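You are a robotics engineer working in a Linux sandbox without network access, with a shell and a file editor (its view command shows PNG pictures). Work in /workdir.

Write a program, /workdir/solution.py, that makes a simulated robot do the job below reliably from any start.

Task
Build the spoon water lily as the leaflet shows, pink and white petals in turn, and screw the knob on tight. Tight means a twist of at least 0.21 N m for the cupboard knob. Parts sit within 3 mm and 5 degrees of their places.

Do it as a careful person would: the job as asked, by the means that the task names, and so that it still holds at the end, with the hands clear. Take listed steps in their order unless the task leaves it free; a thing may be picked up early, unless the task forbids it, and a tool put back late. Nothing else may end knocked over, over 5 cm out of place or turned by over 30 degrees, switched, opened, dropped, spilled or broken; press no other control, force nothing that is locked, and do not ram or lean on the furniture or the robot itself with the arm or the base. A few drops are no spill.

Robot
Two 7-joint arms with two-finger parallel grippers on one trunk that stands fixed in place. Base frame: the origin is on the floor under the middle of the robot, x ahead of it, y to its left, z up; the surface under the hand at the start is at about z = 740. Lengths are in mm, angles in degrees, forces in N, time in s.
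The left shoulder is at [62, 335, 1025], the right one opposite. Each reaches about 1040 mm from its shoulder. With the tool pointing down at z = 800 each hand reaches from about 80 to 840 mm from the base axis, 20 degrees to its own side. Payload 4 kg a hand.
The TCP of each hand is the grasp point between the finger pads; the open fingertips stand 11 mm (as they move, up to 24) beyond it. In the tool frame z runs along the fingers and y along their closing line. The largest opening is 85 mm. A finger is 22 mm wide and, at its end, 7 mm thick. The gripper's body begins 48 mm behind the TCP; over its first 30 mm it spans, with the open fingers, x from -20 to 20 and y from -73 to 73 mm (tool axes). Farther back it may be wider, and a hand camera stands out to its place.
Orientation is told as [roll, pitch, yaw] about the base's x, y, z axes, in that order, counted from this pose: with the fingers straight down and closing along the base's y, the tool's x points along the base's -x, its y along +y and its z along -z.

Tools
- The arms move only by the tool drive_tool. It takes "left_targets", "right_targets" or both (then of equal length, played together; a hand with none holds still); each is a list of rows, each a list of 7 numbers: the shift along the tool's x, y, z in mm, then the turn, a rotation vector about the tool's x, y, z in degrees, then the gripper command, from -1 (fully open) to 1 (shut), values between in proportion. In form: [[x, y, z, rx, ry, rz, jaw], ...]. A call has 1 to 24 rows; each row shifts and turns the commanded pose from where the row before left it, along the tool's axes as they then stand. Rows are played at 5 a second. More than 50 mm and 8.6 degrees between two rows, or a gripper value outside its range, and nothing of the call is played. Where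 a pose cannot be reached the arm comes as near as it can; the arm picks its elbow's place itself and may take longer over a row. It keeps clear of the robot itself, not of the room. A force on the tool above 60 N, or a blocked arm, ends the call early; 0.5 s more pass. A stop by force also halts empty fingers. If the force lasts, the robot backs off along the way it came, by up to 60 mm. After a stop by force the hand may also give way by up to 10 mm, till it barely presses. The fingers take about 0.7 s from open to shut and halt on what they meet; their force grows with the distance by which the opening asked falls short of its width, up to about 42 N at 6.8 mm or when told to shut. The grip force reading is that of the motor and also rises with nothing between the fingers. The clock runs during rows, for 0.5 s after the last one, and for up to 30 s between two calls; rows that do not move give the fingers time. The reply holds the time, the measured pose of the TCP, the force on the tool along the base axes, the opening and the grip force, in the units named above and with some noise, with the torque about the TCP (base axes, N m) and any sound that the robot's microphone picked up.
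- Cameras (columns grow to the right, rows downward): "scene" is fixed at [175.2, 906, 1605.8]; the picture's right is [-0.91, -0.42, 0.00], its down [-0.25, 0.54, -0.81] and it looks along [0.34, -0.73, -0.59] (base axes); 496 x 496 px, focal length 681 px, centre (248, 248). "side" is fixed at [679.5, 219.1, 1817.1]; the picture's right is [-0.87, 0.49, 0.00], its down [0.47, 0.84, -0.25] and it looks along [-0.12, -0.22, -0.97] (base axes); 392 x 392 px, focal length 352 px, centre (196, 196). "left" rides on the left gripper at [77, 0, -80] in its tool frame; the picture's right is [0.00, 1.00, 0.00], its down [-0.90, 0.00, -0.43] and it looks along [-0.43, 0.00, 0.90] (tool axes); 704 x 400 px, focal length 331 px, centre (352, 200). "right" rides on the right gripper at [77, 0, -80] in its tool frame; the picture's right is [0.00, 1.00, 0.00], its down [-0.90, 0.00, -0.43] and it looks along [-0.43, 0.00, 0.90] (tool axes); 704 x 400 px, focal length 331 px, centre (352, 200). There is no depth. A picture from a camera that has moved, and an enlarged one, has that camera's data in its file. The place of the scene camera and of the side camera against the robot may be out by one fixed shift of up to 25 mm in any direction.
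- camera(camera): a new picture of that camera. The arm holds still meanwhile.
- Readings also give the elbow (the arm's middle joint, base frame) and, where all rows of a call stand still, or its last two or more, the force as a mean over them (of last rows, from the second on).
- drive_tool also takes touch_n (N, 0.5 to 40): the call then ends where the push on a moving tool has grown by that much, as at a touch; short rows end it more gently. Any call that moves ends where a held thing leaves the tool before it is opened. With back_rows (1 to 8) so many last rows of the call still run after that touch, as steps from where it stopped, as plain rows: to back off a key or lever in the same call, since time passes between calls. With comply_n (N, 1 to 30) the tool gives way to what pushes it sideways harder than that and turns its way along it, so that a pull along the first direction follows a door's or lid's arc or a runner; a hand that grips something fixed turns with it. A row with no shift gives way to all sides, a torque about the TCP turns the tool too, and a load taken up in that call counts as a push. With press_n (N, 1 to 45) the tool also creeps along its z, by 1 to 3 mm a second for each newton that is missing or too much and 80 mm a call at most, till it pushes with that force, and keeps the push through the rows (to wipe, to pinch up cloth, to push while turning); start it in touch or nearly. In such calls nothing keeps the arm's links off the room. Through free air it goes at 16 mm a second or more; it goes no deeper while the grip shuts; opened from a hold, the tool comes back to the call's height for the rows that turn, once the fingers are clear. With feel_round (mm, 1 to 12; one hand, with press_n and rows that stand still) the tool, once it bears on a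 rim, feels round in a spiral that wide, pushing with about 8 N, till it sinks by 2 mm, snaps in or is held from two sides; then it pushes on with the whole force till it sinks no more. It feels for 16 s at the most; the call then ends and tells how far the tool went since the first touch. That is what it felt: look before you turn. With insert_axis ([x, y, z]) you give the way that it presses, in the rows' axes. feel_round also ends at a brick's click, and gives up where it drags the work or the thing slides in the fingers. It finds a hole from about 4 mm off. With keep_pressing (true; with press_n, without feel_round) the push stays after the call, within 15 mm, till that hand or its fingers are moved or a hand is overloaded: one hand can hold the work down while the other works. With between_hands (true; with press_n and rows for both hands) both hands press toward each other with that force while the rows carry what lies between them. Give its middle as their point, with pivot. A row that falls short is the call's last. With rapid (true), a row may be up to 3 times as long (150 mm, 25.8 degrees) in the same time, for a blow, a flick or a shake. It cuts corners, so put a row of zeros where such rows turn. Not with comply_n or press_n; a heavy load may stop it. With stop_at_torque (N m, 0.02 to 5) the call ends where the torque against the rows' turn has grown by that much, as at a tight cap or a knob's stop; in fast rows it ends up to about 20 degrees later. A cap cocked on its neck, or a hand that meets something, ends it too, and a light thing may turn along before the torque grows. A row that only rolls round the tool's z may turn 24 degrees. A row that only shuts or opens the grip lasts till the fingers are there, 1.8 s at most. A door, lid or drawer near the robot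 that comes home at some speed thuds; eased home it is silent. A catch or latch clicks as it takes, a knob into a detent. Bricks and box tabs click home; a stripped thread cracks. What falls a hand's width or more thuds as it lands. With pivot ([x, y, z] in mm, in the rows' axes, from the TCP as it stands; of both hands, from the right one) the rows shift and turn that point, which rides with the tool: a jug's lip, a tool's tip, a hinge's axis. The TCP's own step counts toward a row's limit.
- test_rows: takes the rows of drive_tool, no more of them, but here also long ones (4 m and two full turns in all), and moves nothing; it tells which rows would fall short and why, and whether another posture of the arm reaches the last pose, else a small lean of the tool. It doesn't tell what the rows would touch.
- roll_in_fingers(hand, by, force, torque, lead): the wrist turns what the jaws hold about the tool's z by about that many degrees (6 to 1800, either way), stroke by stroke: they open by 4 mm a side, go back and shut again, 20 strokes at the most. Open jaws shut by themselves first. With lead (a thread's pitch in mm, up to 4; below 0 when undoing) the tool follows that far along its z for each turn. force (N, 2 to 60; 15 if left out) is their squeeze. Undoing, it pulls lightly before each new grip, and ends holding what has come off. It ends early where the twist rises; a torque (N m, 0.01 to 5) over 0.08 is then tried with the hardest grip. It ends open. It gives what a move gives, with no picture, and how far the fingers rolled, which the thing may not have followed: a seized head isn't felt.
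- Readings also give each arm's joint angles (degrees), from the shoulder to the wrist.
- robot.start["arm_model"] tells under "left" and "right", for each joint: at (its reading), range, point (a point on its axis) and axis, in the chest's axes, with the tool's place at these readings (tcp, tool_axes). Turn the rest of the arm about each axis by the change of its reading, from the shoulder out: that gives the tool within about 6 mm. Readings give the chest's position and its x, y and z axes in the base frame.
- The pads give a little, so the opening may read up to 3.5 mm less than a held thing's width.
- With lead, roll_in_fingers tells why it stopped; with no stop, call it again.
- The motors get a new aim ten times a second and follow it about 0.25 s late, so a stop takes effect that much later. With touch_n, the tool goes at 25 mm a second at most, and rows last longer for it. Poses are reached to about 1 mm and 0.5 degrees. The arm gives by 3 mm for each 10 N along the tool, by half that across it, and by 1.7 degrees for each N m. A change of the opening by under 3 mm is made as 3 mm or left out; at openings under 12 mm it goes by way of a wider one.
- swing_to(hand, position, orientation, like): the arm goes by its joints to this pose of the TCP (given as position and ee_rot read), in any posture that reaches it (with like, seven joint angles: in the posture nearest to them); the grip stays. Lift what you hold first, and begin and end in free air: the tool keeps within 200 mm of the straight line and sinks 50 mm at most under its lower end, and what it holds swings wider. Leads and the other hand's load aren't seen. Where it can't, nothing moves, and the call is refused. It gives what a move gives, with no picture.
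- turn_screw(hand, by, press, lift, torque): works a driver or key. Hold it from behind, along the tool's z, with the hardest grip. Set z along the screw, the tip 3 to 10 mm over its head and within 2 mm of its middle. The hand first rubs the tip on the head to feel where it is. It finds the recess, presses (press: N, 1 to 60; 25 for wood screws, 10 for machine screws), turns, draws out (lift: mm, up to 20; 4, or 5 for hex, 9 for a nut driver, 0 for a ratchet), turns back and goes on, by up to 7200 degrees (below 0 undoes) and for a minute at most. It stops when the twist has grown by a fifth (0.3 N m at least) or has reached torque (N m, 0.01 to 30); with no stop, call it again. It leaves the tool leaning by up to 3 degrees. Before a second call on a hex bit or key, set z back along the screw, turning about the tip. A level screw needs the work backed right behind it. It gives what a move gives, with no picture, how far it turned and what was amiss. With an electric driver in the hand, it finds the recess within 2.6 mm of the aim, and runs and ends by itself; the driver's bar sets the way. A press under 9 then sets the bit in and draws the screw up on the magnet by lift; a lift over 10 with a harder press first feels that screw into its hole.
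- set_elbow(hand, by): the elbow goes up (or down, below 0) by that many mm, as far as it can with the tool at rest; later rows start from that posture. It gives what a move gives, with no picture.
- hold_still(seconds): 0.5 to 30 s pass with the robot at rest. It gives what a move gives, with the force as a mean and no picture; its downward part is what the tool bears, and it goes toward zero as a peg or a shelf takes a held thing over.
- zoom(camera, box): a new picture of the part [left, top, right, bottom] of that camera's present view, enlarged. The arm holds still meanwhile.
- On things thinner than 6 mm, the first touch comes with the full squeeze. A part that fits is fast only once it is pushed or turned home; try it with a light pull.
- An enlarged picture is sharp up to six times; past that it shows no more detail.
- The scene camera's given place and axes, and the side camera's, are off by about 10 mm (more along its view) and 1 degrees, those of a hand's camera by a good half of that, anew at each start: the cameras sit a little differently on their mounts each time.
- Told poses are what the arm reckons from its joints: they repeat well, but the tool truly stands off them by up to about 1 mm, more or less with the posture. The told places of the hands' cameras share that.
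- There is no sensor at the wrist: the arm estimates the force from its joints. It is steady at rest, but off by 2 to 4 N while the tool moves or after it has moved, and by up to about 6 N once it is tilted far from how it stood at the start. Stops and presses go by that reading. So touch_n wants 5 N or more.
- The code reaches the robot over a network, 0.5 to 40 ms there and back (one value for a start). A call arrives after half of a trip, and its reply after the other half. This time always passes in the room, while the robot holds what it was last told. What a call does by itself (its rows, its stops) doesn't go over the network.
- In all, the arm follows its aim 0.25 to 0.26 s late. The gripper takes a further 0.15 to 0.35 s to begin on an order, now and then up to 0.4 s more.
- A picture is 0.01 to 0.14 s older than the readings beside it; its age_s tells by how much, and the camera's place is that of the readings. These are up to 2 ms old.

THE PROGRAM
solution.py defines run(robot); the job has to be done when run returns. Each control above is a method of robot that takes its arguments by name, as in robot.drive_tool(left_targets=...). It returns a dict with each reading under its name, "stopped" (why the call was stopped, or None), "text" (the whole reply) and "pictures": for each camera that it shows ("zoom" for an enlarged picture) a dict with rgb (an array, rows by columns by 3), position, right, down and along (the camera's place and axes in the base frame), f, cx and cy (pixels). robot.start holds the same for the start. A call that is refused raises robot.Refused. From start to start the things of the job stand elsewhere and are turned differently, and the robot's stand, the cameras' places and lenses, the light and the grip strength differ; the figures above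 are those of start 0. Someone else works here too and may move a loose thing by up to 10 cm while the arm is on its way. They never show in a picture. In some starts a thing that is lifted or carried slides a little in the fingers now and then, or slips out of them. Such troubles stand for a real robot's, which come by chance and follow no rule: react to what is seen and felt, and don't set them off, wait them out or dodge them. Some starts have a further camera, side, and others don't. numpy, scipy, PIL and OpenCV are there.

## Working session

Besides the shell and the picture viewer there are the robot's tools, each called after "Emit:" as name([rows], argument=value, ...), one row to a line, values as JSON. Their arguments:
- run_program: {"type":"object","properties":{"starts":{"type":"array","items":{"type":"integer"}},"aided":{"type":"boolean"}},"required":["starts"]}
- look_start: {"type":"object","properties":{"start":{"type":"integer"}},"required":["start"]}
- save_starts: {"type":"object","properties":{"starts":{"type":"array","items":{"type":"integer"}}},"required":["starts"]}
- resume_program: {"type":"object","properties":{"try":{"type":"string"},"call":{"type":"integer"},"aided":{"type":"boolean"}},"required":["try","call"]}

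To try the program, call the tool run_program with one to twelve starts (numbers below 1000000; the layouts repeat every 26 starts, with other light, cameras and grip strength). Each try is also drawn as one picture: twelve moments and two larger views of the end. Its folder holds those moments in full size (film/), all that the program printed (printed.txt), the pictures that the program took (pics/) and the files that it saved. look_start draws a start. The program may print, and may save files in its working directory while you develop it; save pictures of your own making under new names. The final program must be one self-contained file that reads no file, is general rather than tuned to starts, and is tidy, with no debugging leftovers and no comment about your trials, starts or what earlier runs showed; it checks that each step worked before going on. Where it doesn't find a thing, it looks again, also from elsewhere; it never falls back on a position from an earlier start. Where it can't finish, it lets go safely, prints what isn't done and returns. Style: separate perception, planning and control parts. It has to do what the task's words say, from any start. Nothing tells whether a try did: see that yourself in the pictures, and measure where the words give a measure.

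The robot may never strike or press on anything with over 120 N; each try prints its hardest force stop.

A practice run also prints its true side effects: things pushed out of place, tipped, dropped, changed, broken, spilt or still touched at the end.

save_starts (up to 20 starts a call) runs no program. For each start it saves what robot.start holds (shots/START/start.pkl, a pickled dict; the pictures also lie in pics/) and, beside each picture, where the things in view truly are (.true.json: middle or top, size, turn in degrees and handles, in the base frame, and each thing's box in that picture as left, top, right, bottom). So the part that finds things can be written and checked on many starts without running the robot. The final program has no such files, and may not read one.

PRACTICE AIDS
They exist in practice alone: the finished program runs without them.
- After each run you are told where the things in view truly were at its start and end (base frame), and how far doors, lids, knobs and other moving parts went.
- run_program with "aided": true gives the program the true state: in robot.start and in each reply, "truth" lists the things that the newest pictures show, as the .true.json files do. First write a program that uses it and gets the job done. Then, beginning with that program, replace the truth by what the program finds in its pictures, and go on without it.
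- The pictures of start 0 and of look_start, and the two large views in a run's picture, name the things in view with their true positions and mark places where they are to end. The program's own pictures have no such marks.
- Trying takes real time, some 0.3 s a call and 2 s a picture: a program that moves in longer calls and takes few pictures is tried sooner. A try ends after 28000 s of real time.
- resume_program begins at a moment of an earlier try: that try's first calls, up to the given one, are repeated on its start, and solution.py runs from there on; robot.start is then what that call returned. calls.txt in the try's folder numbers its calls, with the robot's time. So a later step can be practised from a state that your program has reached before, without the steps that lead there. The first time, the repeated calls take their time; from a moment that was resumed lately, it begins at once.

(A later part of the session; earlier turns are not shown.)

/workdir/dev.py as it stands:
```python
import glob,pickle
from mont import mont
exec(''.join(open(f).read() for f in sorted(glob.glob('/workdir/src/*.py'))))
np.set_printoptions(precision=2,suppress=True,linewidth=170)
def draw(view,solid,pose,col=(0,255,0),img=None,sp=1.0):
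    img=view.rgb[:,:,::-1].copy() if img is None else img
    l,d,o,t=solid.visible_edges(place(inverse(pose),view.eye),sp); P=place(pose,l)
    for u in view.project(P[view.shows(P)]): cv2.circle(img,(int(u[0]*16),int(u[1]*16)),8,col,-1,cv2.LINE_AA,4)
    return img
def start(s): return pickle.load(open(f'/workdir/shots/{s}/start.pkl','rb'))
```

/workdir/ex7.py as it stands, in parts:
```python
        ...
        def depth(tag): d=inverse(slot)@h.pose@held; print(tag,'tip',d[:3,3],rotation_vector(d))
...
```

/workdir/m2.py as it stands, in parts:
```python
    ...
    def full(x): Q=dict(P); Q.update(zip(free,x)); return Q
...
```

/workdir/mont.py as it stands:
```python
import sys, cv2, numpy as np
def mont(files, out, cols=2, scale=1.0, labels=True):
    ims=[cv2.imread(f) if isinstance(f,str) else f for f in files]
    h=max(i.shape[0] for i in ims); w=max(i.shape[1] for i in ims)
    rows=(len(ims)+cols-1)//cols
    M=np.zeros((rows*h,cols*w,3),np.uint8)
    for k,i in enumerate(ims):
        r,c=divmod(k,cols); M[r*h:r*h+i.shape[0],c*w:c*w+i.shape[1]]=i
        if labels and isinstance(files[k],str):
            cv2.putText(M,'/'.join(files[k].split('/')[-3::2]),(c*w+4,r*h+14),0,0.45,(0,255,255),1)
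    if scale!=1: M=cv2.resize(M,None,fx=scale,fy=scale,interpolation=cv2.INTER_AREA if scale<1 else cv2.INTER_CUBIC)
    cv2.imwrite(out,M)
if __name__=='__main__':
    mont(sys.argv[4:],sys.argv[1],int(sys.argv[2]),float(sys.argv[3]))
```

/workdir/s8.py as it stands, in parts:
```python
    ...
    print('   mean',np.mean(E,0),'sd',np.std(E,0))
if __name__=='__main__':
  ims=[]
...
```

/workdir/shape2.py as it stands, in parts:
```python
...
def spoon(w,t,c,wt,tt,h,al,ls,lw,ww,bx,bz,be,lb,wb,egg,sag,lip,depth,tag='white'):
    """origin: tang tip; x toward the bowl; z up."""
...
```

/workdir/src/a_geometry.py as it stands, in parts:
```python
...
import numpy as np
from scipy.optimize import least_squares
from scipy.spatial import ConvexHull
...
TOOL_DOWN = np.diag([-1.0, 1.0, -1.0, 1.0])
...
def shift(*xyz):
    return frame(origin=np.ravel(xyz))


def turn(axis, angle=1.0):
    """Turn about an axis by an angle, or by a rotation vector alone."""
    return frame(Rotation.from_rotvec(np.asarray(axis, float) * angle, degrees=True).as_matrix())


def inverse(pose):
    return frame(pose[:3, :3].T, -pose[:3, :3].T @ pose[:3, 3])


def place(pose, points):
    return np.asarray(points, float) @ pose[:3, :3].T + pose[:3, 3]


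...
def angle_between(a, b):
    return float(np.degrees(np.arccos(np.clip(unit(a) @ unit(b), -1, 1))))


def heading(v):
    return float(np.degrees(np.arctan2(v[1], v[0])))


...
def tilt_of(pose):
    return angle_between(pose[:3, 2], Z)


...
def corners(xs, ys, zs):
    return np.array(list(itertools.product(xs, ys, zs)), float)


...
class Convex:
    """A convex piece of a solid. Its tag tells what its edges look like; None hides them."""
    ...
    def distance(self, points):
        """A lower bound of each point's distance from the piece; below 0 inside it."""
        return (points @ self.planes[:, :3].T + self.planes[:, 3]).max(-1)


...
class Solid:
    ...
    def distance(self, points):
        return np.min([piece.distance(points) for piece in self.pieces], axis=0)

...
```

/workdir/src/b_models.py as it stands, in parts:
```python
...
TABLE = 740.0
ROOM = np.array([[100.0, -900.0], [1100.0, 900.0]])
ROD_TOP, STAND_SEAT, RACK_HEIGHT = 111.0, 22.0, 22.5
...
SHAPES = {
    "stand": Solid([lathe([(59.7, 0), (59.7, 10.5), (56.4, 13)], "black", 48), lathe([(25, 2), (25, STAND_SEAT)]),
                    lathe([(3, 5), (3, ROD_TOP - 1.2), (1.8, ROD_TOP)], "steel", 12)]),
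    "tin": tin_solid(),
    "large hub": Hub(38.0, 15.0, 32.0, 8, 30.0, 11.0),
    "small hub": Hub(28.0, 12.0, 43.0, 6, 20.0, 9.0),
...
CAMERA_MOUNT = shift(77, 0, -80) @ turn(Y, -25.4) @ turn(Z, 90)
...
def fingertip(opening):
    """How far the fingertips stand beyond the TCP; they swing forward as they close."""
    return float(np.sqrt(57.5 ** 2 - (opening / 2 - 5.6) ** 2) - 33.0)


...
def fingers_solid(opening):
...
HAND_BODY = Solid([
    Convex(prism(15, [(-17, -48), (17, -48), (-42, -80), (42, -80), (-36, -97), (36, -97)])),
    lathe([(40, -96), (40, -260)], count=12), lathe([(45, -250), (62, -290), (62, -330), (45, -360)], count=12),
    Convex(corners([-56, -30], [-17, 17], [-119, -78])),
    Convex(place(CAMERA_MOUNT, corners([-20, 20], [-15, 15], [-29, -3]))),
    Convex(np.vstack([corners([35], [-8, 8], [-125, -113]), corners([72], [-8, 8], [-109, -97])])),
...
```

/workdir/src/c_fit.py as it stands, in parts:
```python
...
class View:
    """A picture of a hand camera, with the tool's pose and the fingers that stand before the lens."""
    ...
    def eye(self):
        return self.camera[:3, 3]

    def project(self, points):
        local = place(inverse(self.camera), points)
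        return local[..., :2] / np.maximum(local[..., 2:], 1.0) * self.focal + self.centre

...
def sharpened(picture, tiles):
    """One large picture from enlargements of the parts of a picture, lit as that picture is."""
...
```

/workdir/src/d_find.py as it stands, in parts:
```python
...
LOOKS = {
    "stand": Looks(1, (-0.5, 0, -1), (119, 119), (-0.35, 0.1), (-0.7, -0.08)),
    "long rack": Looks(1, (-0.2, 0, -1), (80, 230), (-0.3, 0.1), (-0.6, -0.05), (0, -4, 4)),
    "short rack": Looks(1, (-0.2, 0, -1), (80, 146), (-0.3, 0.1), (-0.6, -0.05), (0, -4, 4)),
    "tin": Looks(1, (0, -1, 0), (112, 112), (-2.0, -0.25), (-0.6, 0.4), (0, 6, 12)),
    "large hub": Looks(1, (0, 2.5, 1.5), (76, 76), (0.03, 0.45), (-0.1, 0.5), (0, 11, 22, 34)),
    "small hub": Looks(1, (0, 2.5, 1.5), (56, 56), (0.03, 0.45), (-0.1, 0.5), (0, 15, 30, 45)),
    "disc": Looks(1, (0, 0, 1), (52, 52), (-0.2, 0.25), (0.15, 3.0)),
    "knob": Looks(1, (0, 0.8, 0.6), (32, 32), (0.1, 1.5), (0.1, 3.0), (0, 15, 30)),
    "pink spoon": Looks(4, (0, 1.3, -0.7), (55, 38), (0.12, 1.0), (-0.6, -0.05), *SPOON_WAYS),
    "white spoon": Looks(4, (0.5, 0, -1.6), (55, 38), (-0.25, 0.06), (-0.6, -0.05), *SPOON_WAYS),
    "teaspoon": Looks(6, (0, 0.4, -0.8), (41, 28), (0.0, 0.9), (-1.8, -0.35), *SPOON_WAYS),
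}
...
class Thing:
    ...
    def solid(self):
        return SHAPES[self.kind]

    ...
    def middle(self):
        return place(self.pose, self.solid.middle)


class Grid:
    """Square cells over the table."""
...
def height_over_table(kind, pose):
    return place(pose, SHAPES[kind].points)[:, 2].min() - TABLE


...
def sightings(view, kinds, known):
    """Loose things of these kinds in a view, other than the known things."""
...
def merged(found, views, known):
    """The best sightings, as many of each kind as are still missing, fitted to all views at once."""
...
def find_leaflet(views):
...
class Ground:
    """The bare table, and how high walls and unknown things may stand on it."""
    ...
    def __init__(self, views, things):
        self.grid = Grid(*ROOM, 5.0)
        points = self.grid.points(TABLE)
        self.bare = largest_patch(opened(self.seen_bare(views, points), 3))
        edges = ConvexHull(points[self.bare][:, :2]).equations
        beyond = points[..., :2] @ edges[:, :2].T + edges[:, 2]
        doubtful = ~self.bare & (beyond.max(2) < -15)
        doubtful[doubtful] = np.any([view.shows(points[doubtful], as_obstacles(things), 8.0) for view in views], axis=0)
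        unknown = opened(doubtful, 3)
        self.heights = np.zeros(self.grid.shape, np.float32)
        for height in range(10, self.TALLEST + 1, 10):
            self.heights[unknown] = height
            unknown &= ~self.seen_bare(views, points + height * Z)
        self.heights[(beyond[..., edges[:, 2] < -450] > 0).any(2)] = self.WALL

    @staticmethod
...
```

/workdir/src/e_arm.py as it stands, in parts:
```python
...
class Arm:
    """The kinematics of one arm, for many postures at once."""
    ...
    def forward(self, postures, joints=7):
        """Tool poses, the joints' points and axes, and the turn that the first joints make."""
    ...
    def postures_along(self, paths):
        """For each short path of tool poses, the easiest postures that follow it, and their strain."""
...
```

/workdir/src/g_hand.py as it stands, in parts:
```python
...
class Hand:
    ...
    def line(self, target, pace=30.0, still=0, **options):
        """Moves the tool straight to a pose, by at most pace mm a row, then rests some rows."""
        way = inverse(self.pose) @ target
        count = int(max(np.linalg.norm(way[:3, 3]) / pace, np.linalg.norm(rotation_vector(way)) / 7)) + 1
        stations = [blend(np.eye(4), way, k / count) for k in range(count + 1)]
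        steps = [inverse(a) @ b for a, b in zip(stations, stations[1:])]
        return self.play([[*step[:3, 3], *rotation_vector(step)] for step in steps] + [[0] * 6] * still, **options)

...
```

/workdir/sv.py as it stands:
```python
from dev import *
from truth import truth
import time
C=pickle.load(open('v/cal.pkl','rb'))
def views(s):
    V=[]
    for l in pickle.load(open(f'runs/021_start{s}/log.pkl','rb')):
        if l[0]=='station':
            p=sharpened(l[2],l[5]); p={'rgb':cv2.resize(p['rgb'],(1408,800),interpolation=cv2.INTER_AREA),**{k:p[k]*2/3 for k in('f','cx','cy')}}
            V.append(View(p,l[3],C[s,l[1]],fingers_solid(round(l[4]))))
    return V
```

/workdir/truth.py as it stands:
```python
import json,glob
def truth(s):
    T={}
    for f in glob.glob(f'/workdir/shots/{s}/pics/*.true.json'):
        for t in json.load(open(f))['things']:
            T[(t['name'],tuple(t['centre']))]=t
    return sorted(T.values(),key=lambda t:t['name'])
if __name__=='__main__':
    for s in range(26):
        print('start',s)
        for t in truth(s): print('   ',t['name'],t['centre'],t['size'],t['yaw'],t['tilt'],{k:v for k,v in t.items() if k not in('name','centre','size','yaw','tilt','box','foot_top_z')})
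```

```bash
cd /workdir
cat > src/d_world.py <<'E'


# ======================================================================================
# Perception: what is known of the table
# ======================================================================================

class World:
    """The loose things, the lily as far as it is built, and what else stands in the way."""

    def __init__(self, views):
        self.fixed = find_leaflet(views)
        found = [sighting for view in views for sighting in sightings(view, LOOKS, self.fixed)]
        self.loose, self.lily = merged(found, views, self.fixed), []
        self.ground = Ground(views, self.things)

    @property
    def things(self):
        return self.fixed + self.loose + self.lily

    def others(self, *things):
        return [thing for thing in self.things if thing not in things]

    def lying(self, *kinds):
        return [thing for thing in self.loose if thing.kind in kinds]

    def built(self, *kinds):
        return [thing for thing in self.lily if thing.kind in kinds]
E
cat > src/f_plan.py <<'E'


# ======================================================================================
# Planning: room for the hand
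# ======================================================================================

def surface_points(piece, spacing):
    points = [piece.points]
    for a, b, c in piece.points[ConvexHull(piece.points).simplices]:
        count = int(np.linalg.norm([a - b, b - c, c - a], axis=1).max() / spacing) + 1
        u, v = np.nonzero(np.add.outer(range(count + 1), range(count + 1)) <= count)
        points.append(a + np.outer(u / count, b - a) + np.outer(v / count, c - a))
    points = np.vstack(points)
    return points[np.unique((points / spacing).round(), axis=0, return_index=True)[1]]


@functools.cache
def hand_points(opening, coarse=False):
    """Points all over the hand; they lie closest at the fingertips."""
    points = []
    for piece in fingers_solid(opening).pieces + HAND_BODY.pieces:
        spacing = 20.0 if coarse else np.interp(piece.middle[2], [-200, -40, 0], [10, 6, 2.5])
        points += [piece.points, surface_points(piece, spacing)]
    return np.vstack(points).astype(np.float32)


MAP = Grid(*ROOM, 1.0)


@functools.lru_cache(maxsize=200)
def relief(thing):
    """The height of a thing over the cells that it covers: a window of the map for each piece."""
    windows = []
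    for piece in thing.solid.pieces:
        points = place(thing.pose, piece.points)
        first, last = MAP.cells(points.min(0)), MAP.cells(points.max(0)) + 1
        cells = Grid(MAP.low + first, MAP.low + last, 1.0).points(0.0)
        planes = piece.planes @ inverse(thing.pose)
        upward = np.where(np.abs(planes[:, 2]) < 1e-6, 1e-6, planes[:, 2])
        levels = -(cells @ planes[:, :3].T + planes[:, 3]) / upward
        top, bottom = levels[..., upward > 0].min(2), levels[..., upward < 0].max(2)
        windows.append((tuple(map(slice, first, last)), np.where(top > bottom, top - TABLE, 0)))
    return windows


class Heights:
    """How high things stand over each cell of the table. A hand that is clear of these heights
    can go straight up."""

    TIGHT, ROOMY, WIDE = (2, 1.0), (6, 4.0), (30, 20.0)  # margins: sideways and upward

    def __init__(self, ground, things):
        self.top = cv2.resize(ground.heights, MAP.shape[::-1], interpolation=cv2.INTER_NEAREST)
        for thing in things:
            for window, heights in relief(thing):
                np.maximum(self.top[window], heights, out=self.top[window])
        self.grown = {}

    def with_margin(self, margin):
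        if margin not in self.grown:
            sideways, upward = margin
            shape = cv2.MORPH_ELLIPSE if sideways < 4 else cv2.MORPH_RECT
            top = cv2.dilate(self.top, cv2.getStructuringElement(shape, (2 * sideways + 1,) * 2))
            self.grown[margin] = TABLE + np.where(top > 0, top + upward, 1.0)
        return self.grown[margin]

    def clears(self, points, margin):
        """Whether all points along the last but one axis are free."""
        cells = MAP.cells(points)
        return (points[..., 2] > self.with_margin(margin)[cells[..., 0], cells[..., 1]]).all(-1)

    def crowding(self, tools, points):
        """For each tool pose: 0 with room to spare, 1 with little room and inf with none."""
        costs = []
        for tool in np.asarray(tools, np.float32):
            placed = points @ tool[:3, :3].T + tool[:3, 3]
            costs.append(0 if self.clears(placed, self.ROOMY) else 1 if self.clears(placed, self.TIGHT) else np.inf)
        return np.array(costs, float)


# ======================================================================================
# Planning: ways to hold the parts, and their seats
# ======================================================================================

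@dataclass(eq=False)
class Grasp:
    tool: np.ndarray            # in the thing's frame
    width: float
    opening: float              # on the way in
    cost: float
    firm: bool = True           # good for building the part in


def pinch(point, width, pitch, past, roll=0.0):
    """Both tool poses that close along y with the fingertips some way past a point."""
    lean = shift(point) @ turn(X, roll) @ turn(Y, pitch)
    return [lean @ turn(Z, side) @ TOOL_DOWN @ shift(0, 0, past - fingertip(width)) for side in (0, 180)]


def spoon_grasps(spoon):
    """By the stem for the slot; only to move a spoon, also askew, by the tang or by the bowl."""
    width, (length, breadth) = spoon.width, spoon.bowl_size
    usual, grasps = 0.85 * width - 1, []
    for along, pitch, roll in itertools.product(usual + np.array([-2.5, 0, 3, 6]), range(-60, 61, 5), (0, -15, 15, -30, 30)):
        firm = roll == 0 and -30 <= pitch <= 45
        if firm or (along == usual and pitch % 10 == 0):
            cost = abs(pitch - 5) / 50 + abs(along - usual) / 15 + abs(roll) / 12
            grasps += [Grasp(tool, width, width + 11, cost, firm)
                       for tool in pinch(place(spoon.stem, along * X), width, pitch, 3.5, roll)]
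    for pitch in range(130, 300, 5):
        grasps += [Grasp(tool, width, width + 11, 0.5, False) for tool in pinch(8 * Z, width, pitch, 4.0)]
    pads = surface_points(Convex(corners([-11, 11], [-width, width], fingertip(width) - np.array([0, 40]))), 2.0)
    grasps = [grasp for grasp in grasps if spoon.pieces[-1].distance(place(grasp.tool, pads)).min() > 1.0]
    for pitch in range(-45, 30, 10):
        grasps += [Grasp(tool, breadth, breadth + 10, 1.5 + abs(pitch + 15) / 30, False)
                   for tool in pinch(place(spoon.bowl, -0.06 * length * X), breadth, pitch, 3.0)]
    return grasps


def round_grasps(width, depth, turns, firm_lean=30):
    """Across a round part, with the lowest corner of the pads at about that depth."""
    grasps = []
    for angle, lean in itertools.product(turns, range(-40, 41, 10)):
        aside = np.clip(lean / 4, -6, 6)
        point = (depth + (11 - abs(aside)) * abs(np.sin(np.radians(lean)))) * Z
        tool = turn(Z, angle) @ pinch(point, width, lean, 0.0)[0] @ shift(aside, 0, 0)
        grasps.append(Grasp(tool, width, width + 12, abs(lean) / 40, abs(lean) <= firm_lean))
    return grasps


def tin_grasps():
    """By the sloping wall."""
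    return [Grasp(turn(Z, angle) @ shift(49.9, 0, 8.3) @ turn(Y, 36.4) @ TOOL_DOWN @ turn(Z, side)
                  @ shift(0, 0, -fingertip(9)), 4.0, 11.0, 0.0) for angle in range(0, 360, 18) for side in (-90, 90)]


@functools.cache
def grasps_of(kind):
    if "spoon" in kind:
        return spoon_grasps(SHAPES[kind])
    around = range(0, 360, 30)
    return {"tin": tin_grasps,
            "large hub": lambda: round_grasps(30, 23, around, 20),
            "small hub": lambda: round_grasps(24, 29, around),
            "disc": lambda: round_grasps(52, 4.5, around, 20),
            "knob": lambda: round_grasps(31, 10, np.arange(22.5, 360, 45), 0),
            "stand": lambda: round_grasps(6, ROD_TOP - 45, around)}[kind]()


@dataclass(eq=False)
class Seat:
    """Where a part is to end; it comes straight down to there from some height."""
    pose: np.ndarray
    rise: float
    base: Thing = None          # the thing that takes it
    slot: int = None
    cost: float = 0.0


STACK = {"tin": 22.0, "large hub": 24.0, "small hub": 56.0, "disc": 89.7, "knob": 109.0}
SLOT_DEPTHS = {"large hub": 16.0, "small hub": 14.3}


def hub_for(kind):
    return "small hub" if kind == "teaspoon" else "large hub"


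def slot_seat(hub, slot):
    return Seat(hub.pose @ hub.solid.slots[slot] @ shift(0, 0, -SLOT_DEPTHS[hub.kind]), 40.0, hub, slot)


def slot_of(spoon, hub):
    return int(np.argmin([np.linalg.norm((hub.pose @ slot - spoon.pose)[:3, 3]) for slot in hub.solid.slots]))


def seats_for(kind, world):
    """The places in the lily that may take a part now."""
    if "spoon" in kind:
        hub, = world.built(hub_for(kind))
        taken = {slot_of(spoon, hub): spoon.kind for spoon in world.lily
                 if "spoon" in spoon.kind and hub_for(spoon.kind) == hub.kind}
        return [slot_seat(hub, slot) for slot in range(len(hub.solid.slots)) if slot not in taken and (
            kind == "teaspoon" or all(((slot - other) % 2 == 0) == (kind == its) for other, its in taken.items()))]
    stand, = world.built("stand")
    first = 0.0
    if kind == "small hub":
        hub, = world.built("large hub")
        first = heading((hub.pose @ hub.solid.slots[slot_of(world.built("white spoon")[0], hub)])[:, 0])
    return [Seat(shift(stand.pose[:3, 3] + STACK[kind] * Z) @ turn(Z, first + angle), ROD_TOP + 8 - STACK[kind], stand)
            for angle in range(0, 360, 30)]


# ======================================================================================
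# Planning: which hand takes which part, and where it puts it
# ======================================================================================

PARKED = {"left": np.array([300.0, 430, 1020]), "right": np.array([300.0, -430, 1020])}


@dataclass
class Pick:
    hand: str
    thing: Thing
    grasp: Grasp
    seats: list                 # where the thing is wanted
    direct: bool                # or else it is first put down somewhere better
    cost: float


class Planner:
    """Costs are small numbers for easy moves, and inf for what can't be done."""

    STEEPEST, DETOUR = 64.0, 6.0

    def __init__(self, world, arms):
        self.world, self.arms = world, arms

    def heights(self, *without):
        return Heights(self.world.ground, self.world.others(*without))

    def reach(self, hand, paths, heights):
        """Postures along short paths of the tool, and their strain."""
        arm = self.arms[hand]
        postures, strain = arm.postures_along(paths)
        joints = arm.forward(np.nan_to_num(postures[:, -1]))[1]
        links = np.linspace(joints[:, 3], joints[:, 5], 4, axis=1)[:, :, None] + corners([-30, 30], [-30, 30], [-40])
        ends = np.stack([joints[:, 5], np.asarray(paths)[:, -1, :3, 3]], 1)
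        other = PARKED["left" if hand == "right" else "right"]
        free = (heights.clears(links.reshape(len(links), -1, 3), Heights.WIDE)
                & (np.linalg.norm((ends - other)[..., :2], axis=2) > 230).all(1))
        return postures, np.where(free, strain, np.inf)

    def descents(self, tools, openings, rise, heights, rolls=(0,), hands=None):
        """The cost, for each hand and tool pose, of coming straight down to it and rolling there."""
        tools, openings = np.asarray(tools), np.broadcast_to(openings, len(tools))
        costs = np.full((len(self.arms), len(tools)), np.inf)
        upright = np.flatnonzero(-tools[:, 2, 2] > np.cos(np.radians(self.STEEPEST)))
        paths = np.stack([shift(0, 0, rise) @ tools @ turn(Z, rolls[0])] + [tools @ turn(Z, roll) for roll in rolls], 1)
        for row, hand in enumerate(self.arms):
            if len(upright) and hand in (hands or self.arms):
                costs[row, upright] = self.reach(hand, paths[upright], heights)[1]
        for k in np.flatnonzero(np.isfinite(costs).any(0)):
            lean = angle_between(tools[k, :3, 2], -Z)
            costs[:, k] += heights.crowding(paths[k, 1:], hand_points(round(openings[k]))).max() + (lean / 70) ** 4
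        return costs

    def pick_costs(self, pose, grasps, heights):
        """By hand and grasp."""
        return (self.descents([pose @ grasp.tool for grasp in grasps], [grasp.opening for grasp in grasps], 35.0, heights)
                + [grasp.cost for grasp in grasps])

    def seat_costs(self, kind, grasps, seats, heights, hands=None):
        """By hand, grasp and seat."""
        tools = [seat.pose @ grasp.tool for grasp in grasps for seat in seats]
        openings = np.repeat([grasp.width + 6 for grasp in grasps], len(seats))
        rolls = (-45, 0, 45) if kind == "knob" and seats[0].base else (0,)
        costs = self.descents(tools, openings, seats[0].rise, heights, rolls, hands)
        return costs.reshape(len(self.arms), len(grasps), len(seats)) + [seat.cost for seat in seats]

    def next_pick(self, kinds, busy):
        """The best part of these kinds to take next, so that the later ones can be placed as well."""
        things = self.world.lying(*kinds)
        grasps = [grasp for grasp in grasps_of(kinds[0]) if grasp.firm]
        allowed = {kind: seats_for(kind, self.world) for kind in kinds}
        seats = list({(seat.slot if seat.slot is not None else seat): seat
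                      for kind in kinds for seat in allowed[kind]}.values())
        placing = self.seat_costs(kinds[0], grasps, seats, self.heights())
        change = np.array([0.0 if hand == busy else 0.3 for hand in self.arms])[:, None]
        totals = np.array([(self.pick_costs(thing.pose, grasps, self.heights(thing)) + change)[..., None] + placing
                           for thing in things])
        direct = totals.min((1, 2))
        costs = np.minimum(direct, np.minimum(placing.min((0, 1)), 100) + self.DETOUR)
        pairs = self.assignment(things, seats, allowed, costs)
        for row, column in sorted(pairs, key=lambda pair: costs[pair]):
            if direct[row, column] == costs[row, column]:
                hand, grasp = np.unravel_index(totals[row, ..., column].argmin(), placing.shape[:2])
                return Pick(list(self.arms)[hand], things[row], grasps[grasp], [seats[column]], True, costs[row, column])
            wanted = [seats[column]] if seats[column].slot is not None else seats
            pick = self.detour(things[row], wanted)
            if pick:
                return pick
        return None

    @staticmethod
    def assignment(things, seats, allowed, costs):
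        """Pairs of a part and a seat. Petals of two colours may begin at the even or the odd slots."""
        options = []
        for parity in (0, 1):
            fitting = np.array([[seat.slot is None or (
                seat.slot in [other.slot for other in allowed[thing.kind]]
                and (len(allowed) == 1 or (seat.slot % 2 == parity) == (thing.kind == "pink spoon")))
                for seat in seats] for thing in things])
            table = np.where(fitting, costs, 1e4)
            pairs = list(zip(*linear_sum_assignment(table)))
            options.append((sum(table[pair] for pair in pairs), [pair for pair in pairs if fitting[pair]]))
        return min(options)[1]

    def free_spots(self, radius, heights, count=4):
        """Bare places of the table that both hands reach well."""
        room = cv2.distanceTransform((heights.top == 0).astype(np.uint8), cv2.DIST_L2, 5)[::10, ::10]
        points = Grid(*ROOM, 10.0).points(TABLE) - [4.5, 4.5, 0]
        merit = np.minimum(room, radius + 60) - 0.2 * np.linalg.norm(points[..., :2] - [480, 0], axis=2)
        merit[(room < radius + 10) | ~self.world.ground.well_inside(points)] = -np.inf
        spots = []
        while len(spots) < count and np.isfinite(merit.max()):
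            spots.append(points[np.unravel_index(merit.argmax(), merit.shape)])
            merit[np.linalg.norm(points - spots[-1], axis=2) < 110] = -np.inf
        return spots

    def resting_seats(self, kind, wanted, heights):
        """Ways to put a part down from which a hand can then bring it to a wanted seat."""
        grasps = [grasp for grasp in grasps_of(kind) if grasp.firm]
        placing = self.seat_costs(kind, grasps, wanted, heights).min(2)
        useful = np.unique(np.argsort(placing + [grasp.cost for grasp in grasps], axis=1)[:, :12])
        pitches = (25, 5, 50, 72) if "spoon" in kind else (0,)
        seats = []
        for spot, angle in itertools.product(self.free_spots(SHAPES[kind].radius, heights), range(0, 360, 45)):
            poses = [turn(Z, angle) @ turn(Y, pitch) for pitch in pitches]
            poses = [shift(*(spot - place(pose, SHAPES[kind].middle))[:2], -height_over_table(kind, pose)) @ pose
                     for pose in poses]
            onward = (self.pick_costs(poses[0], [grasps[k] for k in useful], heights) + placing[:, useful]).min()
            seats += [Seat(pose, 35.0, cost=min(onward, 20) + abs(pitch - pitches[0]) / 20)
                      for pose, pitch in zip(poses, pitches)]
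        return seats

    def detour(self, thing, wanted):
        """The best way to take a part that can't be brought to its seat as it lies."""
        grasps, heights = grasps_of(thing.kind), self.heights(thing)
        picking = self.pick_costs(thing.pose, grasps, heights)
        rests = self.resting_seats(thing.kind, wanted, heights) if np.isfinite(picking.min()) else []
        picks = []
        for row, hand in enumerate(self.arms):
            best = [k for k in np.argsort(picking[row]) if np.isfinite(picking[row, k])]
            for first in range(0, len(best) if rests else 0, 10):
                some = best[first:first + 10]
                costs = picking[row, some] + self.seat_costs(thing.kind, [grasps[k] for k in some], rests, heights,
                                                             [hand])[row].min(1)
                if np.isfinite(costs.min()):
                    picks.append(Pick(hand, thing, grasps[some[costs.argmin()]], wanted, False, costs.min()))
                    break
        return min(picks, key=lambda pick: pick.cost, default=None)
E
python - <<'E'
s=open('/workdir/src/a_geometry.py').read()
s=s.replace("from scipy.optimize import least_squares","from scipy.optimize import linear_sum_assignment")
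open('/workdir/src/a_geometry.py','w').write(s)
s=open('/workdir/src/d_find.py').read()
s=s.replace('''        edges = ConvexHull(points[self.bare][:, :2]).equations
        beyond = points[..., :2] @ edges[:, :2].T + edges[:, 2]
''','''        self.edges = ConvexHull(points[self.bare][:, :2]).equations
        beyond = self.beyond_edges(points)
''').replace("edges[:, 2] < -450] > 0).any(2)] = self.WALL\n",'''self.edges[:, 2] < -450] > 0).any(2)] = self.WALL

    def beyond_edges(self, points):
        return points[..., :2] @ self.edges[:, :2].T + self.edges[:, 2]

    def well_inside(self, points):
        return self.beyond_edges(points).max(-1) < -130
''').replace("self.bare = ","bare = ").replace("points[self.bare]","points[bare]").replace("~self.bare","~bare")
open('/workdir/src/d_find.py','w').write(s)
E
cat > p0.py <<'E'
from sv import *
for s in(0,2,4,9,11,21):
    w=World(views(s)); pickle.dump(([(t.kind,t.pose,t.score) for t in w.fixed],[(t.kind,t.pose,t.score) for t in w.loose],w.ground.heights,w.ground.edges),open(f'v/w{s}.pkl','wb'))
E
cat > p1.py <<'E'
from dev import *
import sys,time
def load(s):
    F,Lo,H,E=pickle.load(open(f'v/w{s}.pkl','rb')); w=World.__new__(World); w.fixed=[Thing(*t) for t in F]; w.loose=[Thing(*t) for t in Lo]; w.lily=[]
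    w.ground=Ground.__new__(Ground); w.ground.heights=H; w.ground.edges=E; w.ground.grid=Grid(*ROOM,5.0); return w
def gdesc(p):
    T=p.thing.pose@p.grasp.tool; u=-p.grasp.tool[:3,2]
    return 'pitch %4.0f roll %3.0f w%2.0f lean %2.0f'%(np.degrees(np.arctan2(u[0],u[2])),np.degrees(np.arcsin(u[1])),p.grasp.width,angle_between(T[:3,2],-Z))
def sim(s,verbose=True):
    w=load(s); st=start(s); P=Planner(w,{h:Arm(st,h) for h in('left','right')}); busy='left'
    stand,=w.lying('stand'); w.loose.remove(stand); w.lily.append(stand); out=[]; t0=time.time()
    for kinds in(['tin'],['large hub'],['pink spoon','white spoon'],['small hub'],['teaspoon'],['disc'],['knob']):
        for n in range(24):
            if not w.lying(*kinds): break
            t=time.time(); p=P.next_pick(kinds,busy)
            if p is None: out.append(f'STUCK {kinds} {[t.middle.round() for t in w.lying(*kinds)]}'); print(s,' '.join(out)); return
            if verbose: print(s,p.hand[0],p.thing.kind,p.thing.middle.round(),gdesc(p),'direct' if p.direct else 'RELAY','slot',p.seats[0].slot,'cost %.1f %.1fs'%(p.cost,time.time()-t),flush=True)
            out.append(f"{p.hand[0] if p.direct else p.hand[0].upper()+'*'}{p.cost:.1f}")
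            w.loose.remove(p.thing); busy=p.hand
            if p.direct: w.lily.append(Thing(p.thing.kind,p.seats[0].pose))
            else:
                H=P.heights(); R=P.resting_seats(p.thing.kind,p.seats,H); c=P.seat_costs(p.thing.kind,[p.grasp],R,H)[list(P.arms).index(p.hand),0]; k=c.argmin()
                w.loose.append(Thing(p.thing.kind,R[k-k%4 if 'spoon' in p.thing.kind else k].pose))
                if verbose: print('     to',R[k].pose[:3,3],'tilt %.0f'%tilt_of(R[k].pose))
        else: out.append('LOOP'); break
        out.append('|')
    print(s,' '.join(out),'%.0fs'%(time.time()-t0),flush=True)
if __name__=='__main__':
    if sys.argv[1]=='v': print(len(hand_points(20)),len(hand_points(20,True)),{k:(len(grasps_of(k)),sum(g.firm for g in grasps_of(k))) for k in('pink spoon','teaspoon','tin','disc')})
    for s in sys.argv[2:]: sim(int(s),sys.argv[1]=='v')
E
python p0.py; python p1.py v 0 2
```

```text
4650 778 {'pink spoon': (249, 80), 'teaspoon': (150, 28), 'tin': (40, 40), 'disc': (108, 60)}
0 l tin [ 396. -259.  749.] pitch   23 roll  29 w 4 lean 36 direct slot None cost 0.1 0.4s
0 r large hub [ 503. -536.  756.] pitch   -0 roll  -0 w30 lean  1 direct slot None cost 0.3 0.5s
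0 r pink spoon [524. 129. 745.] pitch    5 roll  -0 w10 lean 27 direct slot 6 cost 1.0 0.9s
0 l white spoon [413. 233. 744.] pitch    5 roll  -0 w10 lean 27 direct slot 3 cost 1.3 0.8s
0 l pink spoon [759. 260. 744.] pitch   10 roll  -0 w10 lean 34 direct slot 4 cost 1.2 0.7s
0 l pink spoon [588. 327. 744.] pitch   15 roll  -0 w10 lean 38 direct slot 2 cost 1.6 0.6s
0 r white spoon [501. -60. 745.] pitch  -10 roll  -0 w10 lean 13 direct slot 1 cost 1.9 0.5s
0 l white spoon [662. 210. 764.] pitch    5 roll  -0 w10 lean 18 RELAY slot 5 cost 2.2 1.7s
     to [436.82   0.5  741.41] tilt 25
0 r white spoon [480.   0. 743.] pitch   10 roll  -0 w10 lean 35 direct slot 7 cost 1.5 0.4s
0 l pink spoon [735.   3. 746.] pitch    5 roll  -0 w10 lean 28 RELAY slot 0 cost 2.3 1.5s
     to [436.82   0.5  741.41] tilt 25
0 r pink spoon [480.   0. 743.] pitch    5 roll  -0 w10 lean 30 direct slot 0 cost 1.5 0.2s
0 l white spoon [821. 149. 743.] pitch   12 roll -29 w10 lean 36 RELAY slot 5 cost 4.0 0.9s
     to [480.5  -43.18 741.41] tilt 25
0 r white spoon [480.   0. 743.] pitch   10 roll  -0 w10 lean 35 direct slot 5 cost 1.5 0.2s
0 r small hub [ 479. -406.  761.] pitch   -0 roll  -0 w24 lean  1 direct slot None cost 0.0 0.6s
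0 r teaspoon [ 538. -291.  743.] pitch   -5 roll  -0 w 8 lean 24 direct slot 0 cost 1.2 0.4s
0 r teaspoon [ 612. -548.  747.] pitch   -5 roll  -0 w 8 lean 24 direct slot 3 cost 1.2 0.3s
0 r teaspoon [ 730. -422.  760.] pitch    5 roll  -0 w 8 lean  5 RELAY slot 1 cost 21.2 1.0s
     to [447.67   0.5  740.21] tilt 25
0 r teaspoon [ 870. -414.  741.] pitch  -60 roll  -0 w 8 lean 33 RELAY slot 1 cost 21.8 1.0s
     to [ 450.5  -132.33  740.21] tilt 25
0 r teaspoon [ 722. -293.  761.] pitch    5 roll  -0 w 8 lean  5 RELAY slot 1 cost 21.2 1.0s
     to [417.67 100.5  740.21] tilt 25
0 r teaspoon [ 769. -369.  742.] pitch  -30 roll  -0 w 8 lean  5 RELAY slot 1 cost 21.9 1.1s
     to [373.71 -22.71 740.21] tilt 25
0 l teaspoon [480.   0. 744.] pitch   -5 roll  -0 w 8 lean 20 RELAY slot 1 cost 20.2 1.3s
     to [477.67   0.5  740.21] tilt 25
0 l teaspoon [ 450. -100.  744.] pitch   -5 roll  -0 w 8 lean 20 RELAY slot 1 cost 20.2 1.3s
     to [407.67 -89.5  740.21] tilt 25
0 l teaspoon [450. 100. 744.] pitch   -5 roll  -0 w 8 lean 20 RELAY slot 1 cost 20.2 1.3s
     to [407.67  90.5  740.21] tilt 25
0 r teaspoon [350.   0. 744.] pitch   -5 roll  -0 w 8 lean 20 RELAY slot 1 cost 20.2 1.4s
     to [347.67   0.5  740.21] tilt 25
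0 l teaspoon [510.   0. 744.] pitch   -5 roll  -0 w 8 lean 20 RELAY slot 1 cost 20.2 1.3s
     to [467.67   0.5  740.21] tilt 25
0 l teaspoon [440. -90. 744.] pitch   -5 roll  -0 w 8 lean 20 RELAY slot 1 cost 20.2 1.3s
     to [417.67 -99.5  740.21] tilt 25
0 l teaspoon [440.  90. 744.] pitch   -5 roll  -0 w 8 lean 20 RELAY slot 1 cost 20.2 1.3s
     to [437.67 100.5  740.21] tilt 25
0 l teaspoon [380.   0. 744.] pitch   -5 roll  -0 w 8 lean 20 RELAY slot 1 cost 20.2 1.3s
     to [337.67   0.5  740.21] tilt 25
0 l teaspoon [500.   0. 744.] pitch   -5 roll  -0 w 8 lean 20 RELAY slot 1 cost 20.2 1.3s
     to [467.67   0.5  740.21] tilt 25
0 l teaspoon [ 450. -100.  744.] pitch   -5 roll  -0 w 8 lean 20 RELAY slot 1 cost 20.2 1.4s
     to [417.67 -99.5  740.21] tilt 25
0 l teaspoon [470. 100. 744.] pitch   -5 roll  -0 w 8 lean 20 RELAY slot 1 cost 20.2 1.4s
     to [437.67 100.5  740.21] tilt 25
0 l teaspoon [370.   0. 744.] pitch   -5 roll  -0 w 8 lean 20 RELAY slot 1 cost 20.2 1.3s
     to [337.67   0.5  740.21] tilt 25
0 l teaspoon [500.   0. 744.] pitch   -5 roll  -0 w 8 lean 20 RELAY slot 1 cost 20.2 1.3s
     to [467.67   0.5  740.21] tilt 25
0 l teaspoon [ 450. -100.  744.] pitch   -5 roll  -0 w 8 lean 20 RELAY slot 1 cost 20.2 1.4s
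     to [417.67 -99.5  740.21] tilt 25
0 l teaspoon [470. 100. 744.] pitch   -5 roll  -0 w 8 lean 20 RELAY slot 1 cost 20.2 1.4s
     to [437.67 100.5  740.21] tilt 25
0 l teaspoon [370.   0. 744.] pitch   -5 roll  -0 w 8 lean 20 RELAY slot 1 cost 20.2 1.4s
     to [337.67   0.5  740.21] tilt 25
0 l teaspoon [500.   0. 744.] pitch   -5 roll  -0 w 8 lean 20 RELAY slot 1 cost 20.2 1.3s
     to [467.67   0.5  740.21] tilt 25
0 l teaspoon [ 450. -100.  744.] pitch   -5 roll  -0 w 8 lean 20 RELAY slot 1 cost 20.2 1.4s
     to [417.67 -99.5  740.21] tilt 25
0 l0.1 | r0.3 | r1.0 l1.3 l1.2 l1.6 r1.9 L*2.2 r1.5 L*2.3 r1.5 L*4.0 r1.5 | r0.0 | r1.2 r1.2 R*21.2 R*21.8 R*21.2 R*21.9 L*20.2 L*20.2 L*20.2 R*20.2 L*20.2 L*20.2 L*20.2 L*20.2 L*20.2 L*20.2 L*20.2 L*20.2 L*20.2 L*20.2 L*20.2 L*20.2 L*20.2 L*20.2 LOOP 50s
2 r tin [ 523. -287.  748.] pitch   23 roll -29 w 4 lean 35 direct slot None cost 0.4 0.3s
2 r large hub [ 696. -465.  756.] pitch   -0 roll  -0 w30 lean  0 direct slot None cost 0.0 0.4s
2 r pink spoon [462.  92. 745.] pitch   -5 roll  -0 w10 lean 18 direct slot 1 cost 1.2 0.9s
2 l white spoon [699. 304. 743.] pitch    5 roll  -0 w10 lean 29 direct slot 2 cost 1.3 0.8s
2 l pink spoon [344. 362. 744.] pitch    5 roll  -0 w10 lean 29 direct slot 3 cost 1.3 0.7s
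2 l white spoon [649. 181. 768.] pitch   -0 roll  -0 w10 lean  3 direct slot 4 cost 2.3 0.5s
2 l pink spoon [693.  60. 746.] pitch  -15 roll  -0 w38 lean  9 RELAY slot 5 cost 2.5 1.6s
     to [436.82   0.5  741.41] tilt 25
2 r pink spoon [480.   0. 743.] pitch    5 roll  -0 w10 lean 30 direct slot 7 cost 1.3 0.5s
2 l pink spoon [782. 222. 744.] pitch  -25 roll  -0 w10 lean  4 RELAY slot 5 cost 1.6 1.3s
     to [436.82   0.5  741.41] tilt 25
2 r pink spoon [480.   0. 743.] pitch    5 roll  -0 w10 lean 30 direct slot 5 cost 1.3 0.3s
2 l white spoon [605. 353. 743.] pitch  -12 roll  29 w10 lean 32 RELAY slot 6 cost 4.9 1.3s
     to [436.82   0.5  741.41] tilt 25
2 r white spoon [480.   0. 743.] pitch    5 roll  -0 w10 lean 30 direct slot 6 cost 1.3 0.2s
2 l white spoon [834. 288. 743.] pitch  -50 roll  -0 w10 lean 28 RELAY slot 0 cost 2.5 1.1s
     to [449.61 -30.39 741.41] tilt 25
2 r white spoon [480.   0. 743.] pitch   -0 roll  -0 w10 lean 25 direct slot 0 cost 1.6 0.1s
2 r small hub [ 551. -418.  762.] pitch   -0 roll  -0 w24 lean  0 direct slot None cost 0.0 0.6s
2 r teaspoon [ 478. -132.  743.] pitch   -5 roll  -0 w 8 lean 21 direct slot 0 cost 1.2 0.4s
2 r teaspoon [369.  17. 744.] pitch   -5 roll  -0 w 8 lean 23 direct slot 3 cost 1.2 0.3s
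2 r teaspoon [ 597. -249.  742.] pitch   -5 roll  -0 w 8 lean 24 RELAY slot 1 cost 20.2 1.3s
     to [447.67   0.5  740.21] tilt 25
2 r teaspoon [ 710. -213.  760.] pitch  -15 roll  -0 w28 lean 15 RELAY slot 1 cost 22.5 1.0s
     to [417.67 100.5  740.21] tilt 25
2 r teaspoon [ 310. -299.  741.] pitch   15 roll  -0 w 8 lean 41 RELAY slot 1 cost 21.0 1.0s
     to [ 387.29 -112.71  740.21] tilt 25
2 l teaspoon [480.   0. 744.] pitch   -5 roll  -0 w 8 lean 20 RELAY slot 2 cost 20.2 1.4s
     to [457.67   0.5  740.21] tilt 25
2 l teaspoon [450. 100. 744.] pitch   -5 roll  -0 w 8 lean 20 RELAY slot 2 cost 20.2 1.3s
     to [417.67 100.5  740.21] tilt 25
2 l teaspoon [410. -90. 744.] pitch   -5 roll  -0 w 8 lean 20 RELAY slot 2 cost 20.2 1.3s
     to [387.67 -89.5  740.21] tilt 25
2 l teaspoon [490.   0. 744.] pitch   -5 roll  -0 w 8 lean 20 RELAY slot 2 cost 20.2 1.4s
     to [457.67   0.5  740.21] tilt 25
2 l teaspoon [450. 100. 744.] pitch   -5 roll  -0 w 8 lean 20 RELAY slot 2 cost 20.2 1.3s
     to [417.67 100.5  740.21] tilt 25
2 l teaspoon [420. -90. 744.] pitch   -5 roll  -0 w 8 lean 20 RELAY slot 2 cost 20.2 1.3s
     to [387.67 -89.5  740.21] tilt 25
2 l teaspoon [490.   0. 744.] pitch   -5 roll  -0 w 8 lean 20 RELAY slot 2 cost 20.2 1.4s
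     to [457.67   0.5  740.21] tilt 25
2 l teaspoon [450. 100. 744.] pitch   -5 roll  -0 w 8 lean 20 RELAY slot 2 cost 20.2 1.3s
     to [417.67 100.5  740.21] tilt 25
2 l teaspoon [420. -90. 744.] pitch   -5 roll  -0 w 8 lean 20 RELAY slot 2 cost 20.2 1.3s
     to [387.67 -89.5  740.21] tilt 25
2 l teaspoon [490.   0. 744.] pitch   -5 roll  -0 w 8 lean 20 RELAY slot 2 cost 20.2 1.4s
     to [457.67   0.5  740.21] tilt 25
2 l teaspoon [450. 100. 744.] pitch   -5 roll  -0 w 8 lean 20 RELAY slot 2 cost 20.2 1.4s
     to [417.67 100.5  740.21] tilt 25
2 l teaspoon [420. -90. 744.] pitch   -5 roll  -0 w 8 lean 20 RELAY slot 2 cost 20.2 1.5s
     to [387.67 -89.5  740.21] tilt 25
2 l teaspoon [490.   0. 744.] pitch   -5 roll  -0 w 8 lean 20 RELAY slot 2 cost 20.2 1.5s
     to [457.67   0.5  740.21] tilt 25
2 l teaspoon [450. 100. 744.] pitch   -5 roll  -0 w 8 lean 20 RELAY slot 2 cost 20.2 1.5s
     to [417.67 100.5  740.21] tilt 25
2 l teaspoon [420. -90. 744.] pitch   -5 roll  -0 w 8 lean 20 RELAY slot 2 cost 20.2 1.3s
     to [387.67 -89.5  740.21] tilt 25
2 l teaspoon [490.   0. 744.] pitch   -5 roll  -0 w 8 lean 20 RELAY slot 2 cost 20.2 1.5s
     to [457.67   0.5  740.21] tilt 25
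2 l teaspoon [450. 100. 744.] pitch   -5 roll  -0 w 8 lean 20 RELAY slot 2 cost 20.2 1.4s
     to [417.67 100.5  740.21] tilt 25
2 l teaspoon [420. -90. 744.] pitch   -5 roll  -0 w 8 lean 20 RELAY slot 2 cost 20.2 1.5s
     to [387.67 -89.5  740.21] tilt 25
2 l teaspoon [490.   0. 744.] pitch   -5 roll  -0 w 8 lean 20 RELAY slot 2 cost 20.2 1.4s
     to [457.67   0.5  740.21] tilt 25
2 r0.4 | r0.0 | r1.2 l1.3 l1.3 l2.3 L*2.5 r1.3 L*1.6 r1.3 L*4.9 r1.3 L*2.5 r1.6 | r0.0 | r1.2 r1.2 R*20.2 R*22.5 R*21.0 L*20.2 L*20.2 L*20.2 L*20.2 L*20.2 L*20.2 L*20.2 L*20.2 L*20.2 L*20.2 L*20.2 L*20.2 L*20.2 L*20.2 L*20.2 L*20.2 L*20.2 L*20.2 L*20.2 LOOP 53s
```

```bash
cd /workdir && cat > p2.py <<'E'
from dev import *
def gap(a,b):
    A=surface_points(a,.7); return b.distance(A).min()
for kind,hubk in(('teaspoon','small hub'),('pink spoon','large hub')):
    S=SHAPES[kind]; hub=Thing(hubk,np.eye(4)); seat=slot_seat(hub,0).pose; nb=slot_seat(hub,1).pose
    for along in((3.3,5.8,8.8) if kind=='teaspoon' else (7.5,10.5)):
      for pitch in(-20,-5,5,20,35):
        T=seat@pinch(place(S.stem,along*X),S.width,pitch,3.5)[0]; row=[]
        for op in(S.width,S.width+6):
            F=fingers_solid(op)
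            d=[min(S.distance(place(inverse(nb)@T,surface_points(p,.7))).min() for p in F.pieces[2*k:2*k+2]) for k in(0,1)]
            row.append(np.array(d).round(1))
        P=place(T,hand_points(round(S.width+6)))
        own=min(S.pieces[-1].distance(place(inverse(seat)@T,surface_points(p,.7))).min() for p in fingers_solid(S.width).pieces[:2])
        print(kind,along,pitch,'nb closed/open',*row,'hub %.1f'%hub.solid.distance(P).min(),'own bowl %.1f'%own)
E
python p2.py
```

```text
teaspoon 3.3 -20 nb closed/open [ 2.3 -0.2] [ 0.1 -1.4] hub -1.4 own bowl 3.9
teaspoon 3.3 -5 nb closed/open [ 2.4 -0.2] [ 0.2 -1. ] hub 1.3 own bowl 3.5
teaspoon 3.3 5 nb closed/open [2.4 1. ] [0.1 0.3] hub 1.9 own bowl 2.7
teaspoon 3.3 20 nb closed/open [2.7 2.5] [0.8 1.6] hub 1.0 own bowl 1.1
teaspoon 3.3 35 nb closed/open [3.3 3.5] [1.4 2.8] hub 0.1 own bowl -0.9
teaspoon 5.8 -20 nb closed/open [2.8 1.2] [1.2 0.1] hub -0.7 own bowl 1.5
teaspoon 5.8 -5 nb closed/open [3.2 2. ] [1.5 0.8] hub 1.9 own bowl 1.4
teaspoon 5.8 5 nb closed/open [3.  2.3] [1.5 1.1] hub 2.9 own bowl 0.8
teaspoon 5.8 20 nb closed/open [3.3 3.4] [1.2 2.6] hub 2.2 own bowl -0.1
teaspoon 5.8 35 nb closed/open [3.5 4.7] [2.6 4.1] hub 1.6 own bowl -1.1
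teaspoon 8.8 -20 nb closed/open [4.1 3.3] [3.1 2.2] hub -0.0 own bowl -0.6
teaspoon 8.8 -5 nb closed/open [5.2 4.4] [4.  3.4] hub 2.6 own bowl -0.9
teaspoon 8.8 5 nb closed/open [5.1 4.6] [3.9 3.8] hub 3.7 own bowl -0.8
teaspoon 8.8 20 nb closed/open [4.9 5.4] [3.7 4.7] hub 4.2 own bowl -1.2
teaspoon 8.8 35 nb closed/open [5.5 6.6] [4.2 6. ] hub 3.7 own bowl -1.7
pink spoon 7.5 -20 nb closed/open [4.  1.6] [2.4 0.2] hub -1.3 own bowl 7.3
pink spoon 7.5 -5 nb closed/open [4.8 2.2] [3.  0.5] hub 1.4 own bowl 6.4
pink spoon 7.5 5 nb closed/open [4.5 2.4] [2.6 1.4] hub 2.4 own bowl 5.1
pink spoon 7.5 20 nb closed/open [4.3 3.6] [2.4 2.6] hub 2.5 own bowl 3.0
pink spoon 7.5 35 nb closed/open [4.8 4.8] [3.4 3.9] hub 1.9 own bowl 0.5
pink spoon 10.5 -20 nb closed/open [5.9 3.3] [4.2 2. ] hub -0.6 own bowl 4.4
pink spoon 10.5 -5 nb closed/open [7.  4.2] [5.2 2.8] hub 2.1 own bowl 3.9
pink spoon 10.5 5 nb closed/open [6.7 4.5] [4.8 3. ] hub 3.3 own bowl 3.1
pink spoon 10.5 20 nb closed/open [6.6 5.2] [4.7 3.8] hub 3.8 own bowl 1.2
pink spoon 10.5 35 nb closed/open [7.1 6.4] [5.1 5.2] hub 4.3 own bowl -0.8
```

```bash
cd /workdir && cat > p3.py <<'E'
from dev import *
LG=pickle.load(open(f'runs/016_start0/log.pkl','rb'))
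ims=[]
for l in LG:
    if l[0]=='fingers' and l[1]=='right' and l[5] in(85.2,60.1):
        v=View(l[2],np.eye(4),CAMERA_MOUNT); v.mount=CAMERA_MOUNT@shift(-3.3,-3.9,-4.15)@turn([-.2,.55,-.16])
        F=fingers_solid(l[5]); im=v.rgb[:,:,::-1].copy(); im=np.clip(255*(im/255.)**.6,0,255).astype(np.uint8); im=cv2.resize(im,None,fx=2,fy=2,interpolation=cv2.INTER_CUBIC)
        for p in F.pieces[2:4]:
            for a,b in zip(p.starts,p.ends):
                u=((v.project(np.array([a,b]))+.25)*2).astype(int); cv2.line(im,tuple(u[0].tolist()),tuple(u[1].tolist()),(0,255,0),1)
        ims.append(im)
mont(ims[:1],'v/a.png',1,1)
E
python p3.py
```

```text
(no output)
```

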